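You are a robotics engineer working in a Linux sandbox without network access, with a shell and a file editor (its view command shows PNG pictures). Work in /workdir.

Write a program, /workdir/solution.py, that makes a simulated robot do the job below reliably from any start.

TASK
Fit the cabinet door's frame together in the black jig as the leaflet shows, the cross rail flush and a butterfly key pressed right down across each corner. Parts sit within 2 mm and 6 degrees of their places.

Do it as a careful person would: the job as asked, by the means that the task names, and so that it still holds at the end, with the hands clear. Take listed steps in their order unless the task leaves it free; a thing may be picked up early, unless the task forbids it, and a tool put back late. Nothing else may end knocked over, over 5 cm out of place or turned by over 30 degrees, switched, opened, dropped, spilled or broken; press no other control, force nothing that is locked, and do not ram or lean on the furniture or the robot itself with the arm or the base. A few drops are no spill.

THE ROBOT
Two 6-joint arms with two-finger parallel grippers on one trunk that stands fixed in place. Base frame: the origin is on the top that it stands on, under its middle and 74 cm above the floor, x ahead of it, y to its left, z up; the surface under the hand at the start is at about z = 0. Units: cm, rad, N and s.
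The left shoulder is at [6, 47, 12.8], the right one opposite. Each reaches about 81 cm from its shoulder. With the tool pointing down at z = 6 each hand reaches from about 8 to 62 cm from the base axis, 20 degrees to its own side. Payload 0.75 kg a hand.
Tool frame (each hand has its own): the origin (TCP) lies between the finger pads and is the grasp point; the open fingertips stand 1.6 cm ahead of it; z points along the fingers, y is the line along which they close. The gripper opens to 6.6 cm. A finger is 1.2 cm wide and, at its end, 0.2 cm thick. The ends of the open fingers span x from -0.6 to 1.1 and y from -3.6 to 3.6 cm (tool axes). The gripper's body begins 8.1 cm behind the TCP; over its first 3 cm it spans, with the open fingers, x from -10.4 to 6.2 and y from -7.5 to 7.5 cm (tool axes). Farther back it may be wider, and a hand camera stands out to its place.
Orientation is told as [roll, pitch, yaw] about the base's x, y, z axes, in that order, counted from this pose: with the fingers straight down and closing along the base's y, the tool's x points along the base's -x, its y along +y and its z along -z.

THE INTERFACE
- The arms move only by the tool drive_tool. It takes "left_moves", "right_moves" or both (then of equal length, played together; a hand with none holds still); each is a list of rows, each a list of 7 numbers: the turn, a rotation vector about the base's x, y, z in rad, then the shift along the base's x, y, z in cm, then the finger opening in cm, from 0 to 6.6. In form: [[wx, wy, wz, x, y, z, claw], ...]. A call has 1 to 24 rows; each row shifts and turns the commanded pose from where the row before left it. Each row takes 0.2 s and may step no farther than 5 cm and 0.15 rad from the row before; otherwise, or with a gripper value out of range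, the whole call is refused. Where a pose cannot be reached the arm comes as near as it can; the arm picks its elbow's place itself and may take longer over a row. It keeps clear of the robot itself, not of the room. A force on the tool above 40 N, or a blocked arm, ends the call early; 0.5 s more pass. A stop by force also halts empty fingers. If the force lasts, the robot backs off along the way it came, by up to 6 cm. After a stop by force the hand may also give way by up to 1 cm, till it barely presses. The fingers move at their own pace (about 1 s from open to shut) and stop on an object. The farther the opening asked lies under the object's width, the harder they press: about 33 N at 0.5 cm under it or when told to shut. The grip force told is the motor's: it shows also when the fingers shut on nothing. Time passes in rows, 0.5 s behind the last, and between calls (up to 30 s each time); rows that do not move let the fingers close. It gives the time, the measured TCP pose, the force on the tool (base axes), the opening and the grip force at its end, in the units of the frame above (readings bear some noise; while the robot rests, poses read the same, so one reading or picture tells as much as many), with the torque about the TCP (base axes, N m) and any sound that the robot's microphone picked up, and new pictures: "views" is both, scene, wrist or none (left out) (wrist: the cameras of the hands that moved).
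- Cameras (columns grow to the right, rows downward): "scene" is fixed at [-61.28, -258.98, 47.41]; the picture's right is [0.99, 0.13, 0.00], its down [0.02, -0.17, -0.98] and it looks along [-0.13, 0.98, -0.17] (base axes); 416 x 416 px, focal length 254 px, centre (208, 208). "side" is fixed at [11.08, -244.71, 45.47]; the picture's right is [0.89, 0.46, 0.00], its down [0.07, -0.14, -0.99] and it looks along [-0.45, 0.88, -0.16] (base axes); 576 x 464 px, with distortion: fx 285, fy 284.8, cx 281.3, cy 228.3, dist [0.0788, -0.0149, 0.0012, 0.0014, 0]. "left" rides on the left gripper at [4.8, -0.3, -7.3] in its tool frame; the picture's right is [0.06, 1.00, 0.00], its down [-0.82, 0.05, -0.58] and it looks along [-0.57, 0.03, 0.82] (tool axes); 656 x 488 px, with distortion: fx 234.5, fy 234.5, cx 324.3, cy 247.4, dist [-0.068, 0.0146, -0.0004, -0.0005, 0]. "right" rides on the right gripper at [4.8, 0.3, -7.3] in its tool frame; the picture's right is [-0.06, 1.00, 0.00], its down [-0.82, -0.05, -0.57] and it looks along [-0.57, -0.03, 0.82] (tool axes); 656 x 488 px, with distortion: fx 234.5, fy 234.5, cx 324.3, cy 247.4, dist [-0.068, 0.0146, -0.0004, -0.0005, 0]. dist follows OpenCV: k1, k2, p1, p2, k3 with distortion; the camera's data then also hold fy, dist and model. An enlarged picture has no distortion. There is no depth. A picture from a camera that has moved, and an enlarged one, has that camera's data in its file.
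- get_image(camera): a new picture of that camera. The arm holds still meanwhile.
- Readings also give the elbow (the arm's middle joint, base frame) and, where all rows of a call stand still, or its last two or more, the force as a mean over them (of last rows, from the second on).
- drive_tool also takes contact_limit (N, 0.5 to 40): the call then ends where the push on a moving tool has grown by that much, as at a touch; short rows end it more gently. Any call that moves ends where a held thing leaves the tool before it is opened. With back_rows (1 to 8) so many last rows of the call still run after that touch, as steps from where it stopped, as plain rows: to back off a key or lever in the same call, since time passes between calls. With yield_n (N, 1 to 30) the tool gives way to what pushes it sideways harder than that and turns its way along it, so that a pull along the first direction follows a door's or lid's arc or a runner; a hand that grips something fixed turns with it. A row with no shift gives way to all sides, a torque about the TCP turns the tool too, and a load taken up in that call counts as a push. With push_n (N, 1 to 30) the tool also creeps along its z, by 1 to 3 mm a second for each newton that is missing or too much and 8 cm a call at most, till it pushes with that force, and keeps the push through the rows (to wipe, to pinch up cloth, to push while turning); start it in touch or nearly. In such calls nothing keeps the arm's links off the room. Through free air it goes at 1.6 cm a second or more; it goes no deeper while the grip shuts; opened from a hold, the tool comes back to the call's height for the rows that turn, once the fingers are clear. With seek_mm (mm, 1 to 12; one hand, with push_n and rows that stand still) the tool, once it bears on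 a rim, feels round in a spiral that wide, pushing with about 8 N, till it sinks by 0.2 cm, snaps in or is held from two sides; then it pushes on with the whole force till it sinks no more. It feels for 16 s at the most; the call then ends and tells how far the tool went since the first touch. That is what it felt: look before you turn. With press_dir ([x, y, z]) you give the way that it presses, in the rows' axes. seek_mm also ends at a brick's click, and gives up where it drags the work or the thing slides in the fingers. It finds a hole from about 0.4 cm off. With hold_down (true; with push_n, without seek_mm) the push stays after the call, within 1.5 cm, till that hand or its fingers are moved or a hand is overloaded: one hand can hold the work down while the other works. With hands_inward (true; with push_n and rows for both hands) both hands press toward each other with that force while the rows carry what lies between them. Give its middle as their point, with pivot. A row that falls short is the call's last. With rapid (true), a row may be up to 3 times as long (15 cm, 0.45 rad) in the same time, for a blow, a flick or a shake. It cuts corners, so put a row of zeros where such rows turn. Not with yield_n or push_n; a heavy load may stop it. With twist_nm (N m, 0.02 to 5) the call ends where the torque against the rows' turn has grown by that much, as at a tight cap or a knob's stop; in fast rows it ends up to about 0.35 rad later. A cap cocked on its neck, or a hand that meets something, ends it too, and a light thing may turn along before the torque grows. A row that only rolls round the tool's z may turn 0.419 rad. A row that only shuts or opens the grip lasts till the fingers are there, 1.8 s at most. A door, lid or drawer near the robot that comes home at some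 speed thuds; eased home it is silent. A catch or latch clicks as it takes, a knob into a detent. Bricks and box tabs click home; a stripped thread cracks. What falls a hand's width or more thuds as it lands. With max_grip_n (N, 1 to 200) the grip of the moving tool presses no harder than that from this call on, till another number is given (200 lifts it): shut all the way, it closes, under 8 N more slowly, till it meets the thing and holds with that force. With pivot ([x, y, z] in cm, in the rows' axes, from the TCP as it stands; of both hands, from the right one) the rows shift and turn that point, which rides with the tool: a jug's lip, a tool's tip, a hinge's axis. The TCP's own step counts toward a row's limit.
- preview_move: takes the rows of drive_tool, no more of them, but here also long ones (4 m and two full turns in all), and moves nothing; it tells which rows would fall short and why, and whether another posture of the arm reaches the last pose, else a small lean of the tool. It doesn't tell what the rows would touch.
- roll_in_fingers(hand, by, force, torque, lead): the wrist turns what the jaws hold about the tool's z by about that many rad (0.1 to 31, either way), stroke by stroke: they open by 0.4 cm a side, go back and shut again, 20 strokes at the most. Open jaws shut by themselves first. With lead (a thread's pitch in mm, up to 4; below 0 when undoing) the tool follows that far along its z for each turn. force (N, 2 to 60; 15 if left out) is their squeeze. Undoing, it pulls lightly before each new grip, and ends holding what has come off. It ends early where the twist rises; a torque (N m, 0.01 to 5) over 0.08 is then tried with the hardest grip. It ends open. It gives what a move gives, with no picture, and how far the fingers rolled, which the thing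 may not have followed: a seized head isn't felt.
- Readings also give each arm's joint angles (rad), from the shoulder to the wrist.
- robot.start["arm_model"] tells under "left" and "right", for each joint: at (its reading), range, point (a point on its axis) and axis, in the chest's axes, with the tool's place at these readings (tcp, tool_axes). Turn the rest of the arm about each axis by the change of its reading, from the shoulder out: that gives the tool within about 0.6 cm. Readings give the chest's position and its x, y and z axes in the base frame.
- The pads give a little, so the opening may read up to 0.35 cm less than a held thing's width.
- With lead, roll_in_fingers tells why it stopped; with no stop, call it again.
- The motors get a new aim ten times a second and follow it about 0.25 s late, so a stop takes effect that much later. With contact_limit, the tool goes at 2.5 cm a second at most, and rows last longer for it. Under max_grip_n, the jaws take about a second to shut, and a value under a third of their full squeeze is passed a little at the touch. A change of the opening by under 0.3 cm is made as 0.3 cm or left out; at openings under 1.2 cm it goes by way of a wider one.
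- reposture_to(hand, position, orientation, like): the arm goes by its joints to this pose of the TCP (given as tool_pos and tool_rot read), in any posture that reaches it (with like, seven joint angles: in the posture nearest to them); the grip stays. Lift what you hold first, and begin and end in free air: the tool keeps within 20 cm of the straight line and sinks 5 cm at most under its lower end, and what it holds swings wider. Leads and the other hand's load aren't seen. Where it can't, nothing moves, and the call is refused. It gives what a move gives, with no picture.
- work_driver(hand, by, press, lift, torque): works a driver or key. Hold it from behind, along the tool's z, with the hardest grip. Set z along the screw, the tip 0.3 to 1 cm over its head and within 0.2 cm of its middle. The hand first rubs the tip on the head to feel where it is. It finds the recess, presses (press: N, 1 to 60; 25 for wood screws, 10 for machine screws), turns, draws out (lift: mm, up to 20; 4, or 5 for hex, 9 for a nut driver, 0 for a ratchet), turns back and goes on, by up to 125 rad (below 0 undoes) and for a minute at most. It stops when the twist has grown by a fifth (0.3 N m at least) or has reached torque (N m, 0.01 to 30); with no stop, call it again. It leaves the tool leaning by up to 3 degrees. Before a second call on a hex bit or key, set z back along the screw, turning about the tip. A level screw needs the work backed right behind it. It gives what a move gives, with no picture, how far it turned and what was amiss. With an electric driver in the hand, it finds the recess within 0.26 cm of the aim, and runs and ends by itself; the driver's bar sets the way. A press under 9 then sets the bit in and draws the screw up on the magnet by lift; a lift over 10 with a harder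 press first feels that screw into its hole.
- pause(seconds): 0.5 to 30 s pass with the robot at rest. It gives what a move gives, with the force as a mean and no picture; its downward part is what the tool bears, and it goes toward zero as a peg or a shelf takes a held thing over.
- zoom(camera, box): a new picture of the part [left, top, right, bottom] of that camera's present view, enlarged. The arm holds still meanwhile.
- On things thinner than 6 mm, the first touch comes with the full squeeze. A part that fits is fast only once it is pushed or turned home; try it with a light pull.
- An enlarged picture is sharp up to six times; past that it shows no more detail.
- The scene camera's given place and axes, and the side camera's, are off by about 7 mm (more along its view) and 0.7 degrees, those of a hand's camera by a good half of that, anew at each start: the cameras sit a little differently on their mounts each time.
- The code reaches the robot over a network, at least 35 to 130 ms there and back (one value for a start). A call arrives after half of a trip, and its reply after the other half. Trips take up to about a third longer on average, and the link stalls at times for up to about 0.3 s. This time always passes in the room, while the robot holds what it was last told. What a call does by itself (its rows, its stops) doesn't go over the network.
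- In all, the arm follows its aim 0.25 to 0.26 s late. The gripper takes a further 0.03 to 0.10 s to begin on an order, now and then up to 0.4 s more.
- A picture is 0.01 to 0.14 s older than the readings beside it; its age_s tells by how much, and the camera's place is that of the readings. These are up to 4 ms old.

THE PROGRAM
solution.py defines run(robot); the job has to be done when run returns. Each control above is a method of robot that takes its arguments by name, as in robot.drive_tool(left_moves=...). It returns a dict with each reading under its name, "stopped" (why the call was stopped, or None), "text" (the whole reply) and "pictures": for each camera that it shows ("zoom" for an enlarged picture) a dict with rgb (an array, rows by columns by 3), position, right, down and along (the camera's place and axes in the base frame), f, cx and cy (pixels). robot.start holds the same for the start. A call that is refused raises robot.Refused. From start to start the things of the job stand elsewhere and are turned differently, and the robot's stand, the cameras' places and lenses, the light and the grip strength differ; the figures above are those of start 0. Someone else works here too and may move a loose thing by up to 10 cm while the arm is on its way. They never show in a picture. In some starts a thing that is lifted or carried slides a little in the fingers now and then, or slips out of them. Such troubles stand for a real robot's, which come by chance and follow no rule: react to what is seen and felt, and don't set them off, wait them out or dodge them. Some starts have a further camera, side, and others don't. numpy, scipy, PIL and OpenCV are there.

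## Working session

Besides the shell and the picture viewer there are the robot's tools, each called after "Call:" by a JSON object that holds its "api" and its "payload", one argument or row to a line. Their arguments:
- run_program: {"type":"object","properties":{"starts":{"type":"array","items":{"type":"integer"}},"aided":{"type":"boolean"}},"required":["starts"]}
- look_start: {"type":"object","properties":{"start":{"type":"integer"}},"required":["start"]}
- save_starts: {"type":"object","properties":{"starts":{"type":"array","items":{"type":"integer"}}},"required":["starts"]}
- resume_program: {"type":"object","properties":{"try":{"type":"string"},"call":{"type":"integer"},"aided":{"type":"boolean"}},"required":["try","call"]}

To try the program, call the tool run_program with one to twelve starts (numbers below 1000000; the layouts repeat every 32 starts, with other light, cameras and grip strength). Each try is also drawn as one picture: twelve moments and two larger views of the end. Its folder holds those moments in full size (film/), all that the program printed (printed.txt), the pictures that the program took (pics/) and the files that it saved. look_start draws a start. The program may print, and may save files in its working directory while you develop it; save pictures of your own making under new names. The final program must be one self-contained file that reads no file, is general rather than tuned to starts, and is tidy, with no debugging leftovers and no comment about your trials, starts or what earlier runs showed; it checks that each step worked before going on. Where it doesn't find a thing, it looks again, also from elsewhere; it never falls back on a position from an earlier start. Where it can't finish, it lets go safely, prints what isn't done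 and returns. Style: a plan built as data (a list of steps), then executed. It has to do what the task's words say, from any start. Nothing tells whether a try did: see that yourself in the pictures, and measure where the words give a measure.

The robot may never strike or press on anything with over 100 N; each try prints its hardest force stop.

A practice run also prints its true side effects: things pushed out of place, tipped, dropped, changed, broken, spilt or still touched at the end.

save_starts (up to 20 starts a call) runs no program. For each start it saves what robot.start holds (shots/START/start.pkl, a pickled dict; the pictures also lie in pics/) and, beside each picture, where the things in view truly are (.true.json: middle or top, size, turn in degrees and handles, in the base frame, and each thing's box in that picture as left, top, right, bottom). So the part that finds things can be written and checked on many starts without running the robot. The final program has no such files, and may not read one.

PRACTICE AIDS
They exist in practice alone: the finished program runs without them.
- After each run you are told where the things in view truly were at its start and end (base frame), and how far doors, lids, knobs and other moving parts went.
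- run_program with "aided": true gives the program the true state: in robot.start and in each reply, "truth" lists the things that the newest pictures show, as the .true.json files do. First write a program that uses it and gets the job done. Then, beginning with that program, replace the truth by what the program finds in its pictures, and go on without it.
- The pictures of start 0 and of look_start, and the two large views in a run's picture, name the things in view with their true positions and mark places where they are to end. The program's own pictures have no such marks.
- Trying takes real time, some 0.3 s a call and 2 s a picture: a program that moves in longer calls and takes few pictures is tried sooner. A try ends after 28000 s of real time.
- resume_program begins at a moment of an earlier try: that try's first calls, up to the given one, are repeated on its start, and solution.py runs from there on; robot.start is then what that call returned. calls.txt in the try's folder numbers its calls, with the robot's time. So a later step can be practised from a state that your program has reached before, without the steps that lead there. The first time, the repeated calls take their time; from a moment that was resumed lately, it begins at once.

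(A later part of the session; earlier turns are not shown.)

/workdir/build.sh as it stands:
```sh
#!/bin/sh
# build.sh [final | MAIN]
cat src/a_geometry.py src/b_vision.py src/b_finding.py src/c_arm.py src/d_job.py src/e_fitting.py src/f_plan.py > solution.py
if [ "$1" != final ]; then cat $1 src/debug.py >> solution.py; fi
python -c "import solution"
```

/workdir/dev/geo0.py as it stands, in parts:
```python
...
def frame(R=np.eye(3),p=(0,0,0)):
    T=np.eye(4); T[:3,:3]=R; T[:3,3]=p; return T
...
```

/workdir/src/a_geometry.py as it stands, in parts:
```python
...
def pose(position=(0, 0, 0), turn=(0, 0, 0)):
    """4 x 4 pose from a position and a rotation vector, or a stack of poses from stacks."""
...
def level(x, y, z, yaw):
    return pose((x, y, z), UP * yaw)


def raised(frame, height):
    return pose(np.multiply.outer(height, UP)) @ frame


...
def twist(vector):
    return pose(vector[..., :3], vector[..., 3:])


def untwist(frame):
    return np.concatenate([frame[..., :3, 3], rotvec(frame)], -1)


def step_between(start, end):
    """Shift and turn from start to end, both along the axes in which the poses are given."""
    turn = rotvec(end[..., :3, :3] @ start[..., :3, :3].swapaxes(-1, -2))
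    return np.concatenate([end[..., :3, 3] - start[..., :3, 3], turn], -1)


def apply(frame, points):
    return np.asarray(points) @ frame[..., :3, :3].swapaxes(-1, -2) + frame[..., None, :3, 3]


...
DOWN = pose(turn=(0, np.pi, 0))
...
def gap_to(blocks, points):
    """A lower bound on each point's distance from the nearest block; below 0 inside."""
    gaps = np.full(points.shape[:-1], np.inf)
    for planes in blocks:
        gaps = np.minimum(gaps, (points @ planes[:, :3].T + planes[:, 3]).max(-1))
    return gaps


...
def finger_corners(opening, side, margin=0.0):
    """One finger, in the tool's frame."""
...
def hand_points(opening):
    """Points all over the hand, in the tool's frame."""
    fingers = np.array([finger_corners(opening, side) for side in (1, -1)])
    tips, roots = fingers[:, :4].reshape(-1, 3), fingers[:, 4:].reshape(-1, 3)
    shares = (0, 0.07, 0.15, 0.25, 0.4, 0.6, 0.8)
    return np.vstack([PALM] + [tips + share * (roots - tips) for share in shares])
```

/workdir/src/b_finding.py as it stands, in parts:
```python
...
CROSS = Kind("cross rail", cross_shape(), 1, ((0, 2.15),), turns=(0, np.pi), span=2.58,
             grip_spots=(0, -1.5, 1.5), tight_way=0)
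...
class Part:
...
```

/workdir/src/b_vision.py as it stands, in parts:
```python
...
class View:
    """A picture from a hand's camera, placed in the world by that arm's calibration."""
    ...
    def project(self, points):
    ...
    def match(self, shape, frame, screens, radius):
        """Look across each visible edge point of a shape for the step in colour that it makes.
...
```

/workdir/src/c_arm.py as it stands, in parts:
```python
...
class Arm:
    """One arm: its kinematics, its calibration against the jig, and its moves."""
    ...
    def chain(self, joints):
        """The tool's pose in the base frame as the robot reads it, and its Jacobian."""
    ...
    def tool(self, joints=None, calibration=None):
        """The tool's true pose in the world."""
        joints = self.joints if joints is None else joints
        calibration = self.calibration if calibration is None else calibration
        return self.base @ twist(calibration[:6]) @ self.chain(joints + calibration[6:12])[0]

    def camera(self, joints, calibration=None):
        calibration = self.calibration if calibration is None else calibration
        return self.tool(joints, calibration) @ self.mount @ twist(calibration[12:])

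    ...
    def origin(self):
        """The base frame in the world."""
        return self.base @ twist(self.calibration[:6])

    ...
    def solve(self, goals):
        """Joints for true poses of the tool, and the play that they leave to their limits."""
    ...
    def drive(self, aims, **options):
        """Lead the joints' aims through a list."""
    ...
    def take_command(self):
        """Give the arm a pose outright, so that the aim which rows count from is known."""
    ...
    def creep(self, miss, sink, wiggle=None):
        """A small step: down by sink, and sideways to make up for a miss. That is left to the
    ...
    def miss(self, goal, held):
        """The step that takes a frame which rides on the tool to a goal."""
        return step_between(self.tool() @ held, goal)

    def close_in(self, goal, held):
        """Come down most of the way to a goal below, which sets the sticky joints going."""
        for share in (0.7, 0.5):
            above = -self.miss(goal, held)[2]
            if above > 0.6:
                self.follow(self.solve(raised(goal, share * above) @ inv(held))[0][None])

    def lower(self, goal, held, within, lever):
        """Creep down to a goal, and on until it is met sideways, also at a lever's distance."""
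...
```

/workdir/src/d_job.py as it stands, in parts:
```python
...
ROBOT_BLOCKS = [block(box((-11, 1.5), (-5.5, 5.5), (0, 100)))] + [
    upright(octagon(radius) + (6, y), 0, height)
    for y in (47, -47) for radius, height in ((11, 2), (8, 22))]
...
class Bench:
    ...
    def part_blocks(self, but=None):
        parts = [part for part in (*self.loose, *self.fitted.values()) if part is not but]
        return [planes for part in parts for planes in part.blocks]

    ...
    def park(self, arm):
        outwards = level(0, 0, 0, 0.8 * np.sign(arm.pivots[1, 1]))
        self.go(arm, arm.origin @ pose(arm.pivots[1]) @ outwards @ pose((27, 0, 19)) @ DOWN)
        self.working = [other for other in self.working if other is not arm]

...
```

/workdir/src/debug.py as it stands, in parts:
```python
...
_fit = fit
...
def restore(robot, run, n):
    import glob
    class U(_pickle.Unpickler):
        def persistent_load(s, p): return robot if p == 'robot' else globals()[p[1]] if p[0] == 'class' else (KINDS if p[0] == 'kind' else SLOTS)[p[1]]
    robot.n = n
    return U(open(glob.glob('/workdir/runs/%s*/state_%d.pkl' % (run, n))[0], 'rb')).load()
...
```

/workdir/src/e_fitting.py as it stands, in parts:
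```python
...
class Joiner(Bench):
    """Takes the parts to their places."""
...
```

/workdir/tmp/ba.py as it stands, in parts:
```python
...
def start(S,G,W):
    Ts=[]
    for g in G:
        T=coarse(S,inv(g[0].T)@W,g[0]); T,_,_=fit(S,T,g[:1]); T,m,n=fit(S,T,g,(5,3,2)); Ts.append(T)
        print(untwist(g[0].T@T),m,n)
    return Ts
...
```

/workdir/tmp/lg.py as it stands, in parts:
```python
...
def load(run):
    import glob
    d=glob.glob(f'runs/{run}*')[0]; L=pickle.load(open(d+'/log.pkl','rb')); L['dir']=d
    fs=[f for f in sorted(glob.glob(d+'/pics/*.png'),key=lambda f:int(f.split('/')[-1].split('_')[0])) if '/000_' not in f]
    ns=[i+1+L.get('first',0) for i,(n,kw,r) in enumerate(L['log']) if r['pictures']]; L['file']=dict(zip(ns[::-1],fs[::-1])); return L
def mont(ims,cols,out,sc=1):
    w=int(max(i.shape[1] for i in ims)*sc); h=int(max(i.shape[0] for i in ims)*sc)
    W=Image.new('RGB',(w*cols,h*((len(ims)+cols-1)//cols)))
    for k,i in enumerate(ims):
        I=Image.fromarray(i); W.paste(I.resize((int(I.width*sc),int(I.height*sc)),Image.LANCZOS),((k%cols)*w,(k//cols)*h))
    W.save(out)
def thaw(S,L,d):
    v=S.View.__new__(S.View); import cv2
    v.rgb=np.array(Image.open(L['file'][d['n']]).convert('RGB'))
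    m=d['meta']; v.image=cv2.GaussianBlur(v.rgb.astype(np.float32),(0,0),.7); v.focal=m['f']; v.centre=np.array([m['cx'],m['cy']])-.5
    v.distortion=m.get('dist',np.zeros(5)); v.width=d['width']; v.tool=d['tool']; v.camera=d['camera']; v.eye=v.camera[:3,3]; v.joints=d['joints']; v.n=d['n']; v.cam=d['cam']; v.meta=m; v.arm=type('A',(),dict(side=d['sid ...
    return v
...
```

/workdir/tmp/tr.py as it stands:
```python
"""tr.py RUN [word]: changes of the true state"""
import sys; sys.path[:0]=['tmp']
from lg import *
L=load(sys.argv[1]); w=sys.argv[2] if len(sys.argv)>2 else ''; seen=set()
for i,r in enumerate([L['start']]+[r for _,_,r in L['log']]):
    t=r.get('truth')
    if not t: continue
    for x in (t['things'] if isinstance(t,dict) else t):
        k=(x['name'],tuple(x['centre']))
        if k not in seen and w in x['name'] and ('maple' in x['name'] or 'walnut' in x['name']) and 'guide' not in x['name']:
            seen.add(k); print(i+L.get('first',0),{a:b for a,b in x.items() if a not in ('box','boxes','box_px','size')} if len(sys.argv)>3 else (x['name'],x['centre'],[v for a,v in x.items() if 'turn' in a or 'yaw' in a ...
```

View /workdir/tmp/a.png

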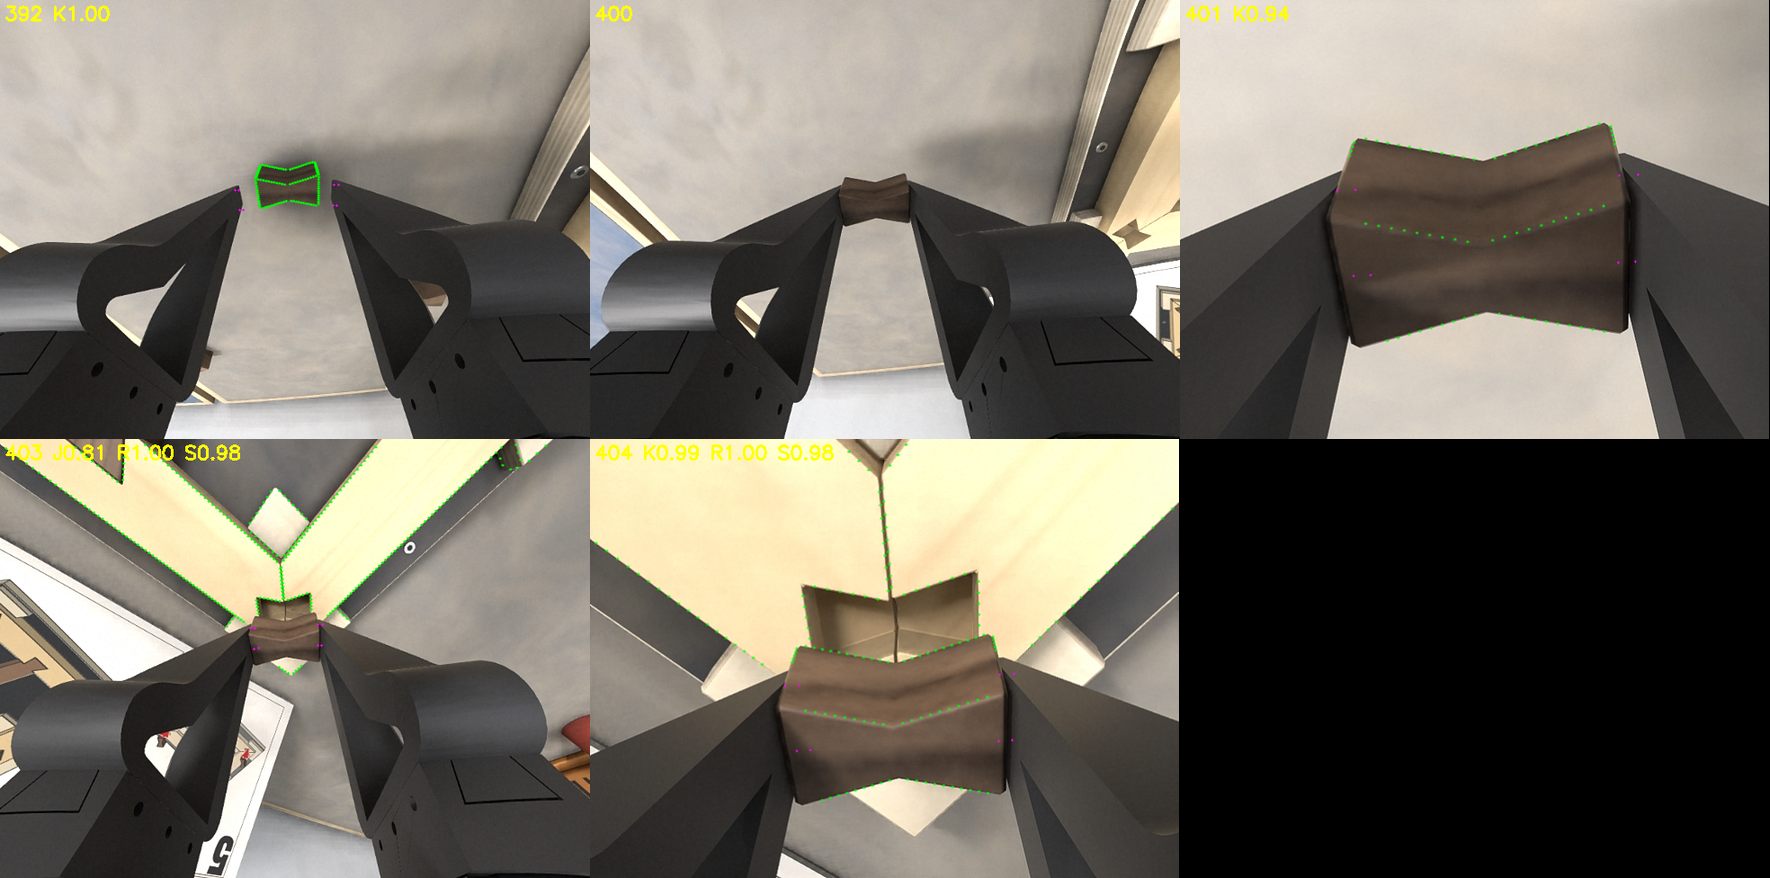

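```bash
cd /workdir && python tmp/tr.py 034_start2 key 1 | awk '$1>=403 && $1<=490' | cut -c1-130; python tmp/tr.py 034_start0 cross 1 | awk '$1>=374' | cut -c1-130;  python tmp/tr.py 034_start0 side 1 | awk '$1>=228 && $1<=277' | cut -c1-130
```

```text
405 {'name': 'walnut butterfly key', 'centre': [43.2, -14.1, 5.9], 'yaw': 136.0, 'tilt': 1, 'foot_top_z': [4.9, 7.0]}
406 {'name': 'walnut butterfly key', 'centre': [43.3, -14.1, 5.5], 'yaw': 136.0, 'tilt': 0, 'foot_top_z': [4.5, 6.5]}
407 {'name': 'walnut butterfly key', 'centre': [43.1, -14.4, 4.9], 'yaw': 136.0, 'tilt': 1, 'foot_top_z': [3.9, 6.0]}
408 {'name': 'walnut butterfly key', 'centre': [43.2, -14.1, 4.8], 'yaw': 136.0, 'tilt': 1, 'foot_top_z': [3.8, 5.8]}
409 {'name': 'walnut butterfly key', 'centre': [43.2, -14.2, 4.8], 'yaw': 136.0, 'tilt': 1, 'foot_top_z': [3.8, 5.8]}
410 {'name': 'walnut butterfly key', 'centre': [43.2, -14.2, 4.5], 'yaw': 136.0, 'tilt': 1, 'foot_top_z': [3.5, 5.5]}
411 {'name': 'walnut butterfly key', 'centre': [43.1, -14.3, 4.2], 'yaw': 136.0, 'tilt': 1, 'foot_top_z': [3.2, 5.3]}
412 {'name': 'walnut butterfly key', 'centre': [43.3, -14.1, 4.1], 'yaw': 136.0, 'tilt': 0, 'foot_top_z': [3.1, 5.1]}
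413 {'name': 'walnut butterfly key', 'centre': [43.3, -14.2, 3.9], 'yaw': 136.0, 'tilt': 1, 'foot_top_z': [2.9, 4.9]}
414 {'name': 'walnut butterfly key', 'centre': [43.2, -14.2, 3.7], 'yaw': 136.0, 'tilt': 1, 'foot_top_z': [2.7, 4.7]}
416 {'name': 'walnut butterfly key', 'centre': [43.3, -14.2, 3.1], 'yaw': 136.0, 'tilt': 0, 'foot_top_z': [2.1, 4.1]}
427 {'name': 'walnut butterfly key', 'centre': [43.3, -14.3, 3.1], 'yaw': 136.0, 'tilt': 0, 'foot_top_z': [2.1, 4.1]}
374 {'name': 'walnut cross rail', 'centre': [36.0, -5.1, 7.1], 'yaw': 180.0, 'tilt': 1, 'foot_top_z': [6.1, 8.0]}
376 {'name': 'walnut cross rail', 'centre': [35.8, -4.9, 6.0], 'yaw': 180.0, 'tilt': 1, 'foot_top_z': [5.0, 7.0]}
377 {'name': 'walnut cross rail', 'centre': [35.9, -4.8, 5.0], 'yaw': -180.0, 'tilt': 1, 'foot_top_z': [4.0, 6.0]}
378 {'name': 'walnut cross rail', 'centre': [36.0, -4.9, 5.0], 'yaw': -180.0, 'tilt': 1, 'foot_top_z': [4.1, 6.0]}
379 {'name': 'walnut cross rail', 'centre': [36.0, -4.9, 4.8], 'yaw': -180.0, 'tilt': 1, 'foot_top_z': [3.9, 5.7]}
380 {'name': 'walnut cross rail', 'centre': [36.0, -4.8, 4.6], 'yaw': -180.0, 'tilt': 1, 'foot_top_z': [3.7, 5.5]}
381 {'name': 'walnut cross rail', 'centre': [36.0, -4.9, 4.5], 'yaw': -179.0, 'tilt': 1, 'foot_top_z': [3.6, 5.4]}
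382 {'name': 'walnut cross rail', 'centre': [36.0, -4.9, 4.4], 'yaw': -180.0, 'tilt': 1, 'foot_top_z': [3.5, 5.3]}
383 {'name': 'walnut cross rail', 'centre': [36.1, -4.6, 3.8], 'yaw': -179.0, 'tilt': 0, 'foot_top_z': [2.9, 4.7]}
384 {'name': 'walnut cross rail', 'centre': [36.0, -4.8, 3.7], 'yaw': -179.0, 'tilt': 1, 'foot_top_z': [2.8, 4.7]}
385 {'name': 'walnut cross rail', 'centre': [36.0, -4.8, 3.4], 'yaw': -180.0, 'tilt': 1, 'foot_top_z': [2.4, 4.4]}
387 {'name': 'walnut cross rail', 'centre': [36.0, -4.9, 3.3], 'yaw': -180.0, 'tilt': 1, 'foot_top_z': [2.4, 4.2]}
388 {'name': 'walnut cross rail', 'centre': [36.0, -4.8, 3.1], 'yaw': -179.0, 'tilt': 2, 'foot_top_z': [2.0, 4.2]}
390 {'name': 'walnut cross rail', 'centre': [36.0, -4.7, 2.9], 'yaw': -179.0, 'tilt': 4, 'foot_top_z': [1.5, 4.3]}
391 {'name': 'walnut cross rail', 'centre': [36.0, -4.8, 2.9], 'yaw': -179.0, 'tilt': 4, 'foot_top_z': [1.5, 4.3]}
228 {'name': 'short maple side', 'centre': [29.4, -60.3, 29.6], 'yaw': 0.0, 'tilt': 17, 'foot_top_z': [25.9, 33.2]}
230 {'name': 'short maple side', 'centre': [19.3, -66.2, 28.0], 'yaw': 0.0, 'tilt': 0, 'foot_top_z': [27.0, 28.9]}
232 {'name': 'short maple side', 'centre': [19.2, -66.1, 28.4], 'yaw': 0.0, 'tilt': 1, 'foot_top_z': [27.4, 29.4]}
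233 {'name': 'short maple side', 'centre': [19.1, -65.9, 30.6], 'yaw': 0.0, 'tilt': 1, 'foot_top_z': [29.6, 31.5]}
234 {'name': 'short maple side', 'centre': [28.0, -62.8, 0.9], 'yaw': 52.0, 'tilt': 0, 'foot_top_z': [0.0, 1.8]}
```

```bash
cd /workdir && cat > tmp/main.py <<'E'
def tru(robot, word):
    t = robot.log[-1][2]['truth']; t = t['things'] if isinstance(t, dict) else t
    return [(x['centre'], x['yaw'], x['tilt']) for x in t if word in x['name']]
def run(robot):
    j, arm, slot, goal, place = restore(robot, '034_start0', 375)
    held = j.load.frame
    off = pose((0, 2.0, 0.9)) @ place
    arm.close_in(raised(off, 1.2), held); arm.lower(raised(off, 1.2), held, 0.1, 5)
    for p in (0.35, 0.7, 1.2):
        for _ in range(14):
            m = arm.miss(off, held)
            if -m[2] < 0.25 and arm.pushed > p: break
            arm.creep(m, 0.2)
        print('pushed %.2f' % arm.pushed, arm.miss(off, held)[:3], robot.log[-1][2]['left_contact_force'], tru(robot, 'cross'), tru(robot, 'long'))
        aim = arm.aim.copy(); J = arm.chain(arm.joints + arm.calibration[6:12])[1]
        for way in ((0, 1), (1, 0)):
            out = []
            for a in (0.3, -0.3, 0.6, -0.6, 0.9, -0.9, 0):
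                w = np.r_[0, 0, 0, np.linalg.solve(J[[0, 1, 5], 3:], (*(a * np.array(way)) @ arm.origin[:2, :2], 0))]
                arm.drive([aim + w] * 2)
                m = -arm.miss(off, held); t = tru(robot, 'cross')[0][0]
                out.append('%.1f:%.2f/%.1f z%.2f' % (a, m[:2] @ way, (np.array(t[:2]) - (36, -3)) @ way, m[2]))
            print('  ', way, ' '.join(out))
    print(tru(robot, 'long'))
E
./build.sh tmp/main.py
```

```text
(no output)
```

Call:
{"api": "resume_program", "payload": {
  "try": "034_start0",
  "call": 375,
  "aided": true
}}

```text
start 0: the program ran to its end; ended at 595 s after 57 calls; force stops 0; side effects: door cross is still touched; picture: runs/035_start0/film.png
truly, at the start (base frame, cm): long maple rail middle [34.6, 17.5, 0.9], turned 175.0 degrees; long maple rail middle [37.6, 25.2, 0.9], turned 1.0 degrees; short maple side middle [28.0, -26.0, 0.9], turned -5.0 degrees; short maple side middle [39.4, -33.7, 0.9], turned 172.0 degrees; walnut cross rail middle [28.7, 37.5, 0.9], turned 178.0 degrees; walnut butterfly key middle [25.3, -38.2, 1.0], turned 110.0 degrees; walnut butterfly key middle [22.2, -44.6, 1.0], turned 51.0 degrees; walnut butterfly key middle [35.6, -47.4, 1.0], turned 120.0 degrees; walnut butterfly key middle [43.2, -39.6, 1.0], turned 5.0 degrees; cabinet door leaflet middle [62.0, -3.3, 13.3], turned -89.0 degrees
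truly, at the end (base frame, cm): long maple rail middle [28.5, -5.0, 2.4], turned -90.0 degrees; long maple rail middle [43.5, -5.1, 2.4], turned 90.0 degrees; short maple side middle [35.9, -16.0, 2.4], turned 0.0 degrees; short maple side middle [36.1, 6.0, 2.4], turned -180.0 degrees; walnut cross rail middle [36.0, -2.8, 3.4], turned -179.0 degrees; walnut butterfly key middle [25.3, -38.2, 1.0], turned 110.0 degrees; walnut butterfly key middle [22.2, -44.6, 1.0], turned 51.0 degrees; walnut butterfly key middle [35.6, -47.4, 1.0], turned 120.0 degrees; walnut butterfly key middle [43.2, -39.6, 1.0], turned 5.0 degrees; cabinet door leaflet middle [62.0, -3.3, 13.3], turned -89.0 degrees; maple guide bar middle [29.5, -87.0, 0.9], turned 0.0 degrees
pushed 1.10 [ 0.02  -0.036 -0.209] [2.2, -3.8, 2.8] [([35.9, -2.8, 3.6], -180.0, 1)] [([28.5, -5.0, 2.4], -90.0, 0), ([43.5, -5.0, 2.4], 90.0, 0)]
   (0, 1) 0.3:0.39/0.6 z0.23 -0.3:-0.05/0.1 z0.22 0.6:0.69/0.8 z0.21 -0.6:-0.46/-0.3 z0.18 0.9:1.08/1.2 z0.19 -0.9:-0.78/-0.6 z0.09 0.0:0.03/0.2 z0.04
   (1, 0) 0.3:0.09/0.0 z0.12 -0.3:-0.02/-0.1 z0.01 0.6:0.09/0.0 z0.23 -0.6:-0.03/-0.1 z-0.03 0.9:0.14/0.1 z0.34 -0.9:-0.03/-0.1 z-0.05 0.0:-0.01/0.0 z0.01
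pushed 1.10 [ 0.014 -0.064 -0.008] [3.5, -7.7, 3.4] [([36.0, -2.8, 3.4], -180.0, 1)] [([28.5, -5.0, 2.4], -90.0, 0), ([43.5, -5.1, 2.4], 90.0, 0)]
   (0, 1) 0.3:0.20/0.3 z0.07 -0.3:-0.07/0.1 z0.04 0.6:0.63/0.8 z0.06 -0.6:-0.45/-0.3 z0.05 0.9:0.88/1.0 z0.09 -0.9:-0.72/-0.5 z0.03 0.0:0.08/0.2 z-0.01
   (1, 0) 0.3:0.08/0.0 z0.01 -0.3:-0.01/0.0 z0.03 0.6:0.10/0.1 z0.14 -0.6:-0.03/-0.1 z-0.06 0.9:0.16/0.1 z0.31 -0.9:-0.05/-0.1 z-0.03 0.0:-0.01/-0.1 z0.14
pushed 1.28 [-0.031  0.053 -0.131] [0.2, 0.2, 3.3] [([36.0, -2.9, 3.5], -179.0, 1)] [([28.5, -5.0, 2.4], -90.0, 0), ([43.5, -5.1, 2.4], 90.0, 0)]
   (0, 1) 0.3:-0.02/0.2 z0.08 -0.3:-0.16/0.0 z0.05 0.6:0.37/0.5 z0.03 -0.6:-0.54/-0.4 z0.01 0.9:1.04/1.2 z0.02 -0.9:-0.80/-0.6 z0.01 0.0:-0.07/0.1 z-0.02
   (1, 0) 0.3:0.08/0.0 z0.01 -0.3:-0.03/-0.1 z-0.04 0.6:0.09/0.0 z0.09 -0.6:-0.05/-0.1 z-0.06 0.9:0.11/0.1 z0.26 -0.9:-0.07/-0.1 z-0.06 0.0:-0.02/0.0 z0.05
[([28.5, -5.0, 2.4], -90.0, 0), ([43.5, -5.1, 2.4], 90.0, 0)]
calls 432 real 34 s, cpu 1 s
```

```bash
cd /workdir && ./build.sh && cat > tmp/c4.py <<'E'
import sys; sys.path[:0]=['tmp']
from lg import *; import solution as S, cv2, copy
class R: pass
def merged(items):
    m=copy.copy(S.JIG)
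    m.points=np.vstack([S.apply(f,s.points) for s,f in items])
    for k in ('along','first','second'): setattr(m,k,np.vstack([getattr(s,k)@f[:3,:3].T for s,f in items]))
    m.on_top=np.concatenate([s.on_top for s,f in items])
    m.bevel=np.concatenate([np.full((len(s.points),1),s.bevel) for s,f in items]); m.pale=np.concatenate([np.full(len(s.points),s.pale) for s,f in items])
    return m
ims=[]
for run,call in (('034_start0',375),('032',302),('032',338),('034_start2',363)):
    L=load(run); j,arm,slot,goal,place=S.restore(R(),run,call)
    n=[n for n in L['notes'] if n[0]=='fit' and n[1]=='JIG' and n[3][0]['n']==call][0]; v=thaw(S,L,n[3][0])
    own=S.Part(j.load.kind,v.tool@j.load.frame)
    print(run,'jig',S.untwist(n[7]),'place',S.untwist(place@S.inv(goal)),'eye',v.eye)
    for sl,p in j.fitted.items(): print('   ',sl.name,S.untwist(p.frame@S.inv(sl.frame))[[0,1,5]],S.step_between(sl.frame,p.frame)[[0,1,5]])
    for name,items in (('measured',[(p.kind.shape,p.frame) for p in j.fitted.values()]),('nominal',[(s.kind.shape,s.frame) for s in j.fitted])):
        m=merged([(S.JIG,np.eye(4))]+items)
        f=S._fit(m,np.eye(4),[v],(.12,.12,.12,.004,.004,.004),(.5,.3,.2,.1),own.blocks+j.part_blocks())
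        print('  ',name,S.untwist(f.frame),f.score,f.count)
    im=cv2.resize((255*(v.rgb/255.)**.7).astype(np.uint8),None,fx=2.4,fy=2.4,interpolation=cv2.INTER_CUBIC)
    for sh,fr,scr in ((m,f.frame,own.blocks+j.part_blocks()),(S.CROSS.shape,own.frame,())):
        p,a,found,st,px=v.match(sh,fr,scr,.1)
        for u,ff,s in zip(v.project(S.apply(fr,p)),found,st): cv2.circle(im,tuple(np.round((u*2.4+.7)*16).astype(int)),24,(0,255,0) if abs(ff)<.035 and s>.05 else (255,0,0),-1,cv2.LINE_AA,4)
    ims.append(im[:850])
mont([ims[0],ims[3]],1,'tmp/a.png',1)
E
python tmp/c4.py
```

```text
034_start0 jig [-0.108  0.005  0.015  0.001 -0.     0.   ] place [-0.129  0.094  0.018  0.     0.     0.006] eye [-8.356 -0.157 12.393]
    far rail [-0.011  0.117  0.002] [-0.011  0.131  0.002]
    near rail [-0.018  0.084 -0.   ] [-0.018  0.087 -0.   ]
    left side [0.161 0.066 0.005] [0.11  0.066 0.005]
    right side [-0.084 -0.021  0.001] [-0.073 -0.021  0.001]
   measured [-0.138  0.002  0.026  0.001  0.001  0.   ] 0.9228855721393034 402
   nominal [-0.164  0.016  0.066  0.001 -0.001  0.   ] 0.8571428571428571 399
032 jig [-0.156  0.103 -0.022  0.002 -0.    -0.001] place [-0.163  0.077 -0.021  0.     0.    -0.004] eye [-8.665 -0.145 11.038]
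    far rail [ 0.044 -0.029 -0.003] [ 0.044 -0.051 -0.003]
    near rail [-0.069 -0.013 -0.001] [-0.069 -0.007 -0.001]
    left side [0.149 0.067 0.001] [0.136 0.067 0.001]
    right side [-0.015 -0.07   0.   ] [-0.011 -0.07   0.   ]
   measured [-0.137  0.107 -0.042  0.003  0.001  0.   ] 0.9839228295819936 311
   nominal [-0.205  0.092  0.019  0.003 -0.003 -0.001] 0.8647887323943662 355
032 jig [-0.152  0.083 -0.007  0.001 -0.    -0.001] place [-0.159  0.076 -0.006  0.     0.    -0.007] eye [-8.453 -0.074 12.038]
    far rail [ 0.044 -0.029 -0.003] [ 0.044 -0.051 -0.003]
    near rail [-0.069 -0.013 -0.001] [-0.069 -0.007 -0.001]
    left side [0.149 0.067 0.001] [0.136 0.067 0.001]
    right side [-0.015 -0.07   0.   ] [-0.011 -0.07   0.   ]
   measured [-0.134  0.091 -0.018  0.002  0.002 -0.   ] 0.90633608815427 363
   nominal [-0.205  0.087  0.051  0.002 -0.001 -0.001] 0.8661616161616161 396
034_start2 jig [-0.055  0.054 -0.01   0.001 -0.001  0.   ] place [-0.052  0.048 -0.007  0.     0.     0.002] eye [-4.924  0.446 13.241]
    far rail [-0.017  0.032 -0.003] [-0.017  0.01  -0.003]
    near rail [-0.027 -0.113  0.   ] [-0.027 -0.115  0.   ]
    left side [0.008 0.054 0.003] [-0.022  0.054  0.003]
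    right side [-0.041 -0.065 -0.002] [-0.068 -0.065 -0.002]
   measured [-0.069  0.046 -0.006  0.002 -0.002  0.001] 0.8620689655172413 493
   nominal [-0.09   0.039  0.054  0.002 -0.006  0.001] 0.8861788617886179 492
```

View /workdir/tmp/a.png

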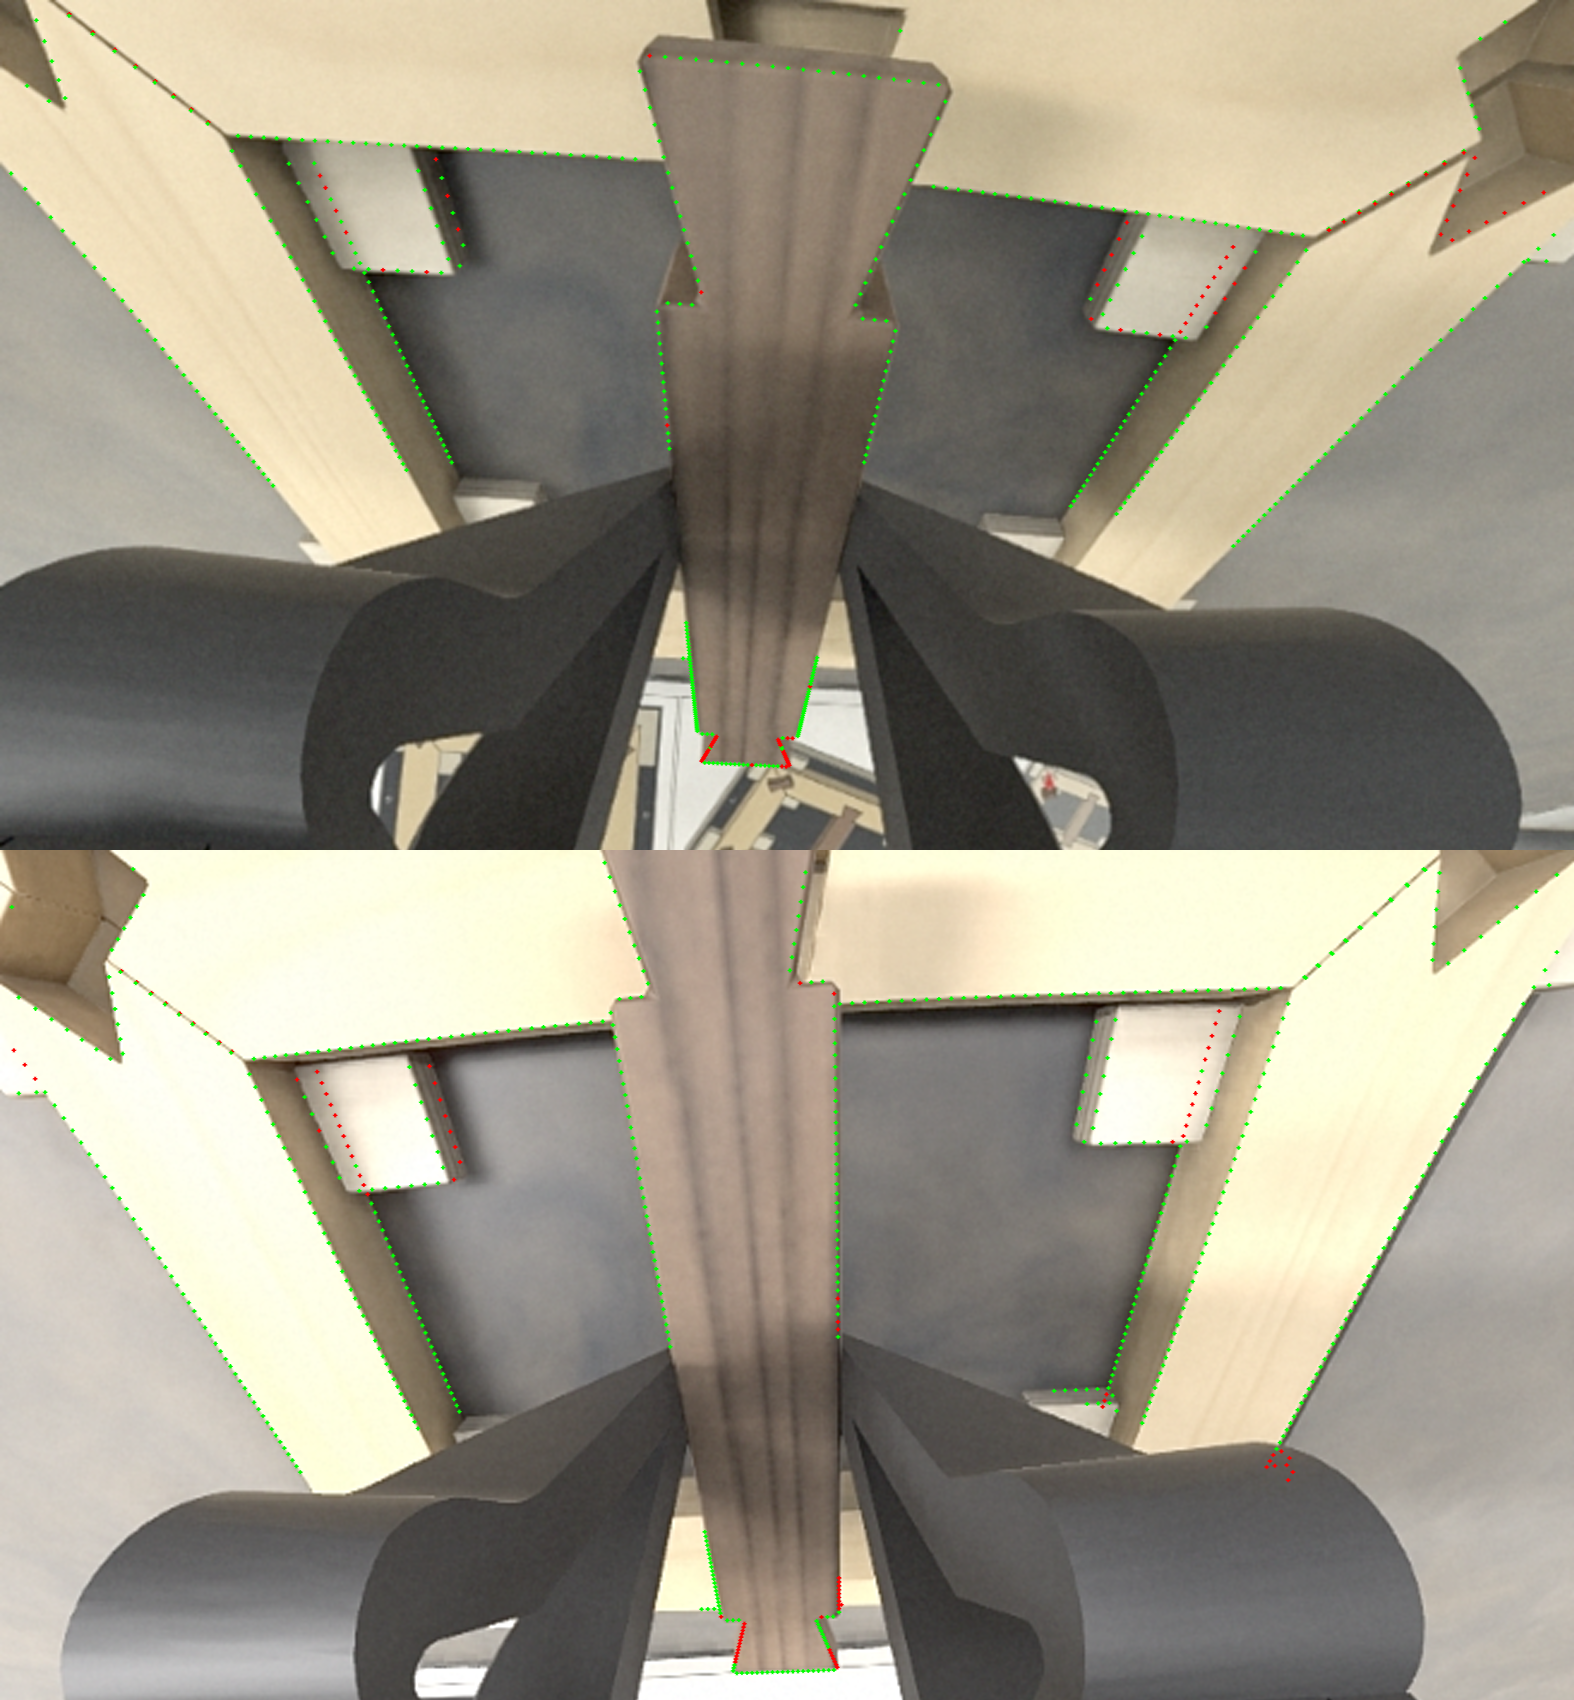

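```bash
cd /workdir && cat > tmp/f1.py <<'E'
import sys; sys.path[:0]=['tmp']
from lg import *; import solution as S, cv2
class R: pass
ims=[]
for run in ('034_start0','034_start1','034_start2'):
    L=load(run)
    for side in ('left','right'):
        ks=[k for k in sorted(L['file']) if k<70 and L['log'][k-1][1].get('camera')==side][-9:]
        st=np.array([np.array(Image.open(L['file'][k]).convert('RGB')) for k in ks]); im=st.max(0)
        n=[n for n in L['notes'] if n[0]=='fit' and n[3][0]['side']==side][0]; v=thaw(S,L,n[3][0])
        for sd in (1,-1):
            P=v.project(S.apply(v.tool,S.finger_corners(6.6,sd)[:4])); c=P.mean(0).astype(int)
            crop=cv2.resize((255*(im[c[1]-28:c[1]+28,c[0]-22:c[0]+22]/255.)**.6).astype(np.uint8),None,fx=7,fy=7,interpolation=cv2.INTER_CUBIC)
            for u in P: cv2.circle(crop,tuple(((u-c+(22,28))*7+3).astype(int)),3,(255,0,255),-1)
            ims.append(crop)
mont(ims,6,'tmp/a.png',1)
E
python tmp/f1.py; ls shots | wc -l
```

```text
32
```

View /workdir/tmp/a.png

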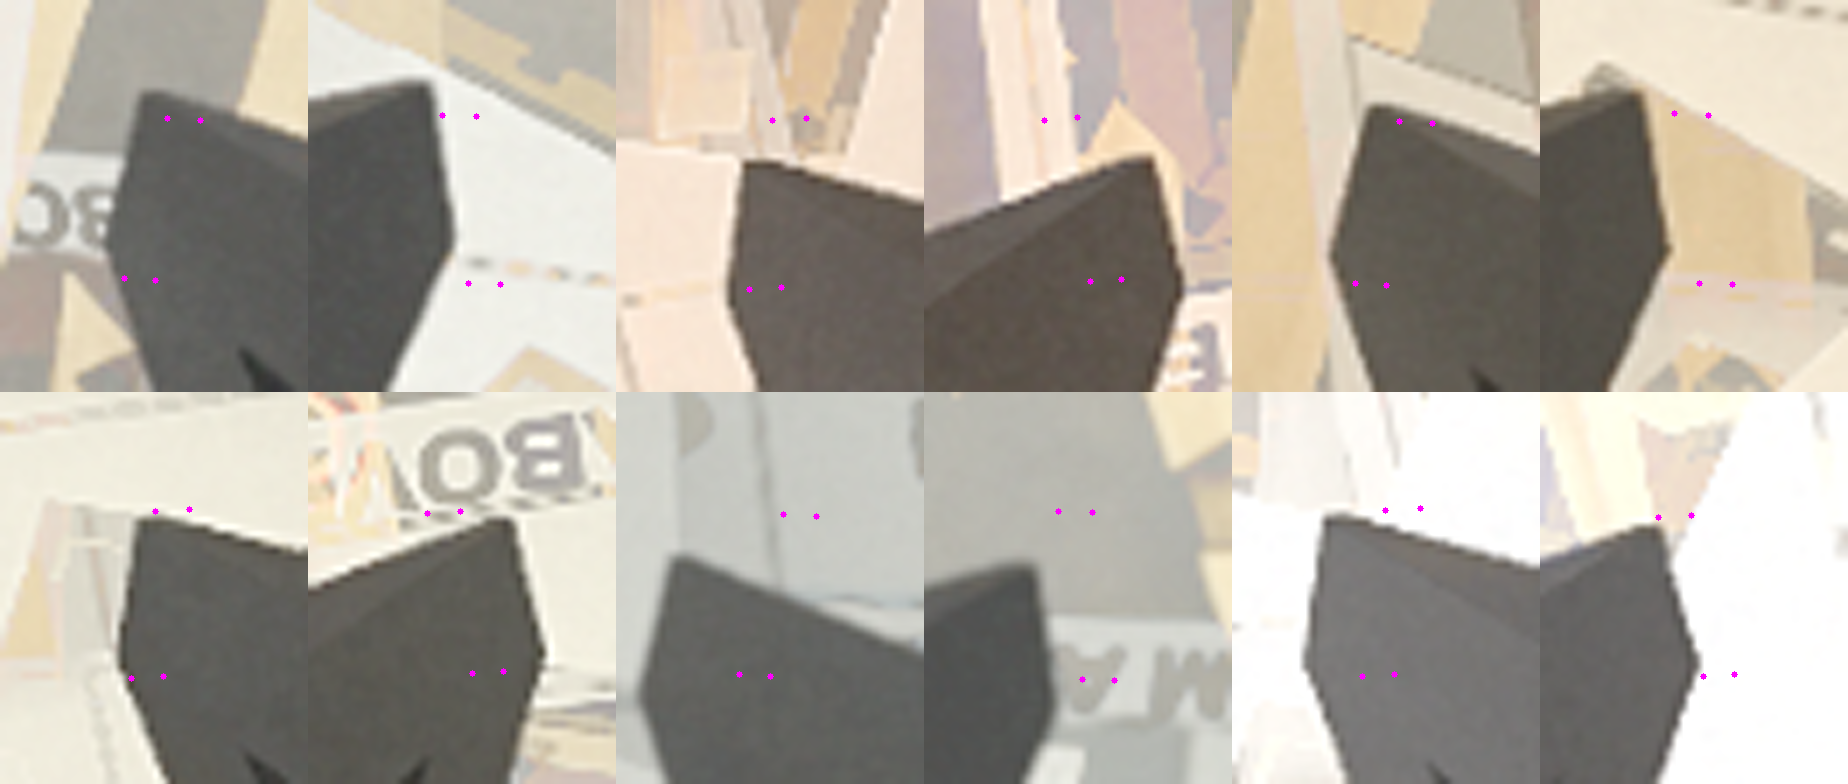

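```bash
cd /workdir && cat > tmp/f2.py <<'E'
import sys; sys.path[:0]=['tmp']
from lg import *; import solution as S, cv2, glob
from scipy.optimize import least_squares
class R: pass
def corners(v,img):
    out=[]
    for sd in (1,-1):
        c=v.project(S.apply(v.tool,[(0.9,3.3*sd,1.6)]))[0]
        g=cv2.getRectSubPix(img,(61,61),tuple(map(float,c))); g=cv2.resize(g,None,fx=4,fy=4,interpolation=cv2.INTER_CUBIC)
        seed=(int((30+25*sd)*4),int(55*4))
        dark=(g<1.5*g[seed[::-1]]+8).astype(np.uint8); dark=cv2.morphologyEx(dark,cv2.MORPH_OPEN,np.ones((5,5)))
        n,lab=cv2.connectedComponents(dark); ys,xs=np.nonzero(lab==lab[seed[::-1]])
        k=(ys+sd*xs).argmin(); out.append(c+(np.array([xs[k],ys[k]])+.5)/4-30.5)
    return np.array(out)
rows=[]
for f in sorted(glob.glob('shots/*/start.pkl')):
    r=R(); r.start=pickle.load(open(f,'rb'))
    for side in ('left','right'):
        a=S.Arm(r,side); v=S.View(a,r.start['pictures'][side]); P=corners(v,v.image.mean(2))
        o=least_squares(lambda d:(v.project(S.apply(v.tool,np.array([(0.9,3.3,1.6),(0.9,-3.3,1.6)])+d))-P).ravel(),np.zeros(3))
        rows.append([*o.x,np.sqrt(2*o.cost)])
rows=np.array(rows); ok=rows[:,3]<2.5
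print(ok.sum(),len(ok),'median',np.median(rows[ok],0),'mean',rows[ok].mean(0),'std',rows[ok].std(0),'mad',1.48*np.median(abs(rows[ok]-np.median(rows[ok],0)),0))
for run in ('032','034_start0','034_start1','034_start2'):
    L=load(run); j=S.restore(R(),run,{'032':359,'034_start0':355,'034_start1':235,'034_start2':384}[run])
    for a in j.arms:
        side=a.side; ks=[k for k in sorted(L['file']) if k<70 and L['log'][k-1][1].get('camera')==side][-9:]
        img=np.array([cv2.GaussianBlur(np.array(Image.open(L['file'][k]).convert('RGB')).astype(np.float32),(0,0),.7).mean(2) for k in ks]).max(0)
        v=thaw(S,L,[n for n in L['notes'] if n[0]=='fit' and n[3][0]['side']==side][0][3][0]); P=corners(v,img); out=[]
        for tool in (v.camera@S.inv(a.mount),v.camera@S.inv(a.mount@S.twist(a.calibration[12:]))):
            o=least_squares(lambda d:(v.project(S.apply(tool,np.array([(0.9,3.3,1.6),(0.9,-3.3,1.6)])+d))-P).ravel(),np.zeros(3)); out.append(o.x)
        print(run,side,'vs nominal',out[0],'vs calibrated',out[1],round(np.sqrt(2*o.cost),2))
E
python tmp/f2.py
```

```text
24 64 median [-0.108 -0.004  0.21   0.681] mean [-0.165  0.061  0.618  0.921] std [0.353 0.321 1.633 0.585] mad [0.334 0.351 0.659 0.484]
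032 left vs nominal [ 0.209 -0.238 -0.163] vs calibrated [ 0.02   0.037 -0.131] 0.6
032 right vs nominal [-0.58   0.115  0.637] vs calibrated [-0.095  0.066 -0.064] 0.71
034_start0 left vs nominal [ 0.209 -0.238 -0.163] vs calibrated [ 0.014  0.068 -0.217] 0.56
034_start0 right vs nominal [-0.58   0.115  0.637] vs calibrated [-0.059  0.058 -0.098] 0.68
034_start1 left vs nominal [ 0.211 -0.297 -0.32 ] vs calibrated [-0.089 -0.047 -0.188] 0.52
034_start1 right vs nominal [-0.295  0.098  0.441] vs calibrated [ 0.022 -0.086 -0.037] 0.3
034_start2 left vs nominal [-0.47 -0.5   0.2 ] vs calibrated [ 0.001 -0.096 -0.155] 0.6
034_start2 right vs nominal [-0.092 -0.28   0.078] vs calibrated [ 0.145 -0.025  0.143] 0.79
```

```bash
cd /workdir && cat > tmp/main.py <<'E'
import re
def run(robot):
    j = Joiner(robot)
    arm = j.arms[0]; arm.take_command(); j.fixed = []; j.arms[1].take_command(); j.park(j.arms[1]); j.working = [arm]
    pts = hand_points(5.4)
    cases = [((22, y), (2, y)) for y in (-4, 3, 9)] + [((32, 47), (12, 47)), ((24, 65), (10, 51)), ((24, 29), (10, 43))]
    for a, b in cases:
        out = []
        for yaw in (-2.3, -1.57, -0.8, 0, 0.8, 1.57):
            A, B = (level(*p, 1.7, yaw) @ DOWN for p in (a, b))
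            if arm.solve(A)[1] < 0.02: out.append('-'); continue
            cur = arm.chain(arm.aim)[0]; mid = raised(A, 15)
            rows = [step_between(cur, mid), step_between(mid, A)] + [step_between(A, B) / 20] * 20
            t = robot.preview_move(left_moves=[[*map(float, np.roll(r, 3)), 5.4] for r in rows])['text']
            m = re.findall(r'row (\d+): ([^;]*);', t)
            if not m: out.append('ok' if 'short' not in t else t[:200]); continue
            k = int(m[0][0]) - 2; T = pose(step_between(A, B)[:3] * k / 20) @ A
            out.append('%d%s g%.1f p%.2f' % (k, 'B' if 'body' in m[0][1] else '(' + m[0][1][:25] + ')', gap_to(ROBOT_BLOCKS, apply(T, pts)).min(), arm.solve(T)[1]))
        print(a, b, ' | '.join(out))
    print(t[:600])
E
./build.sh tmp/main.py
```

```text
(no output)
```

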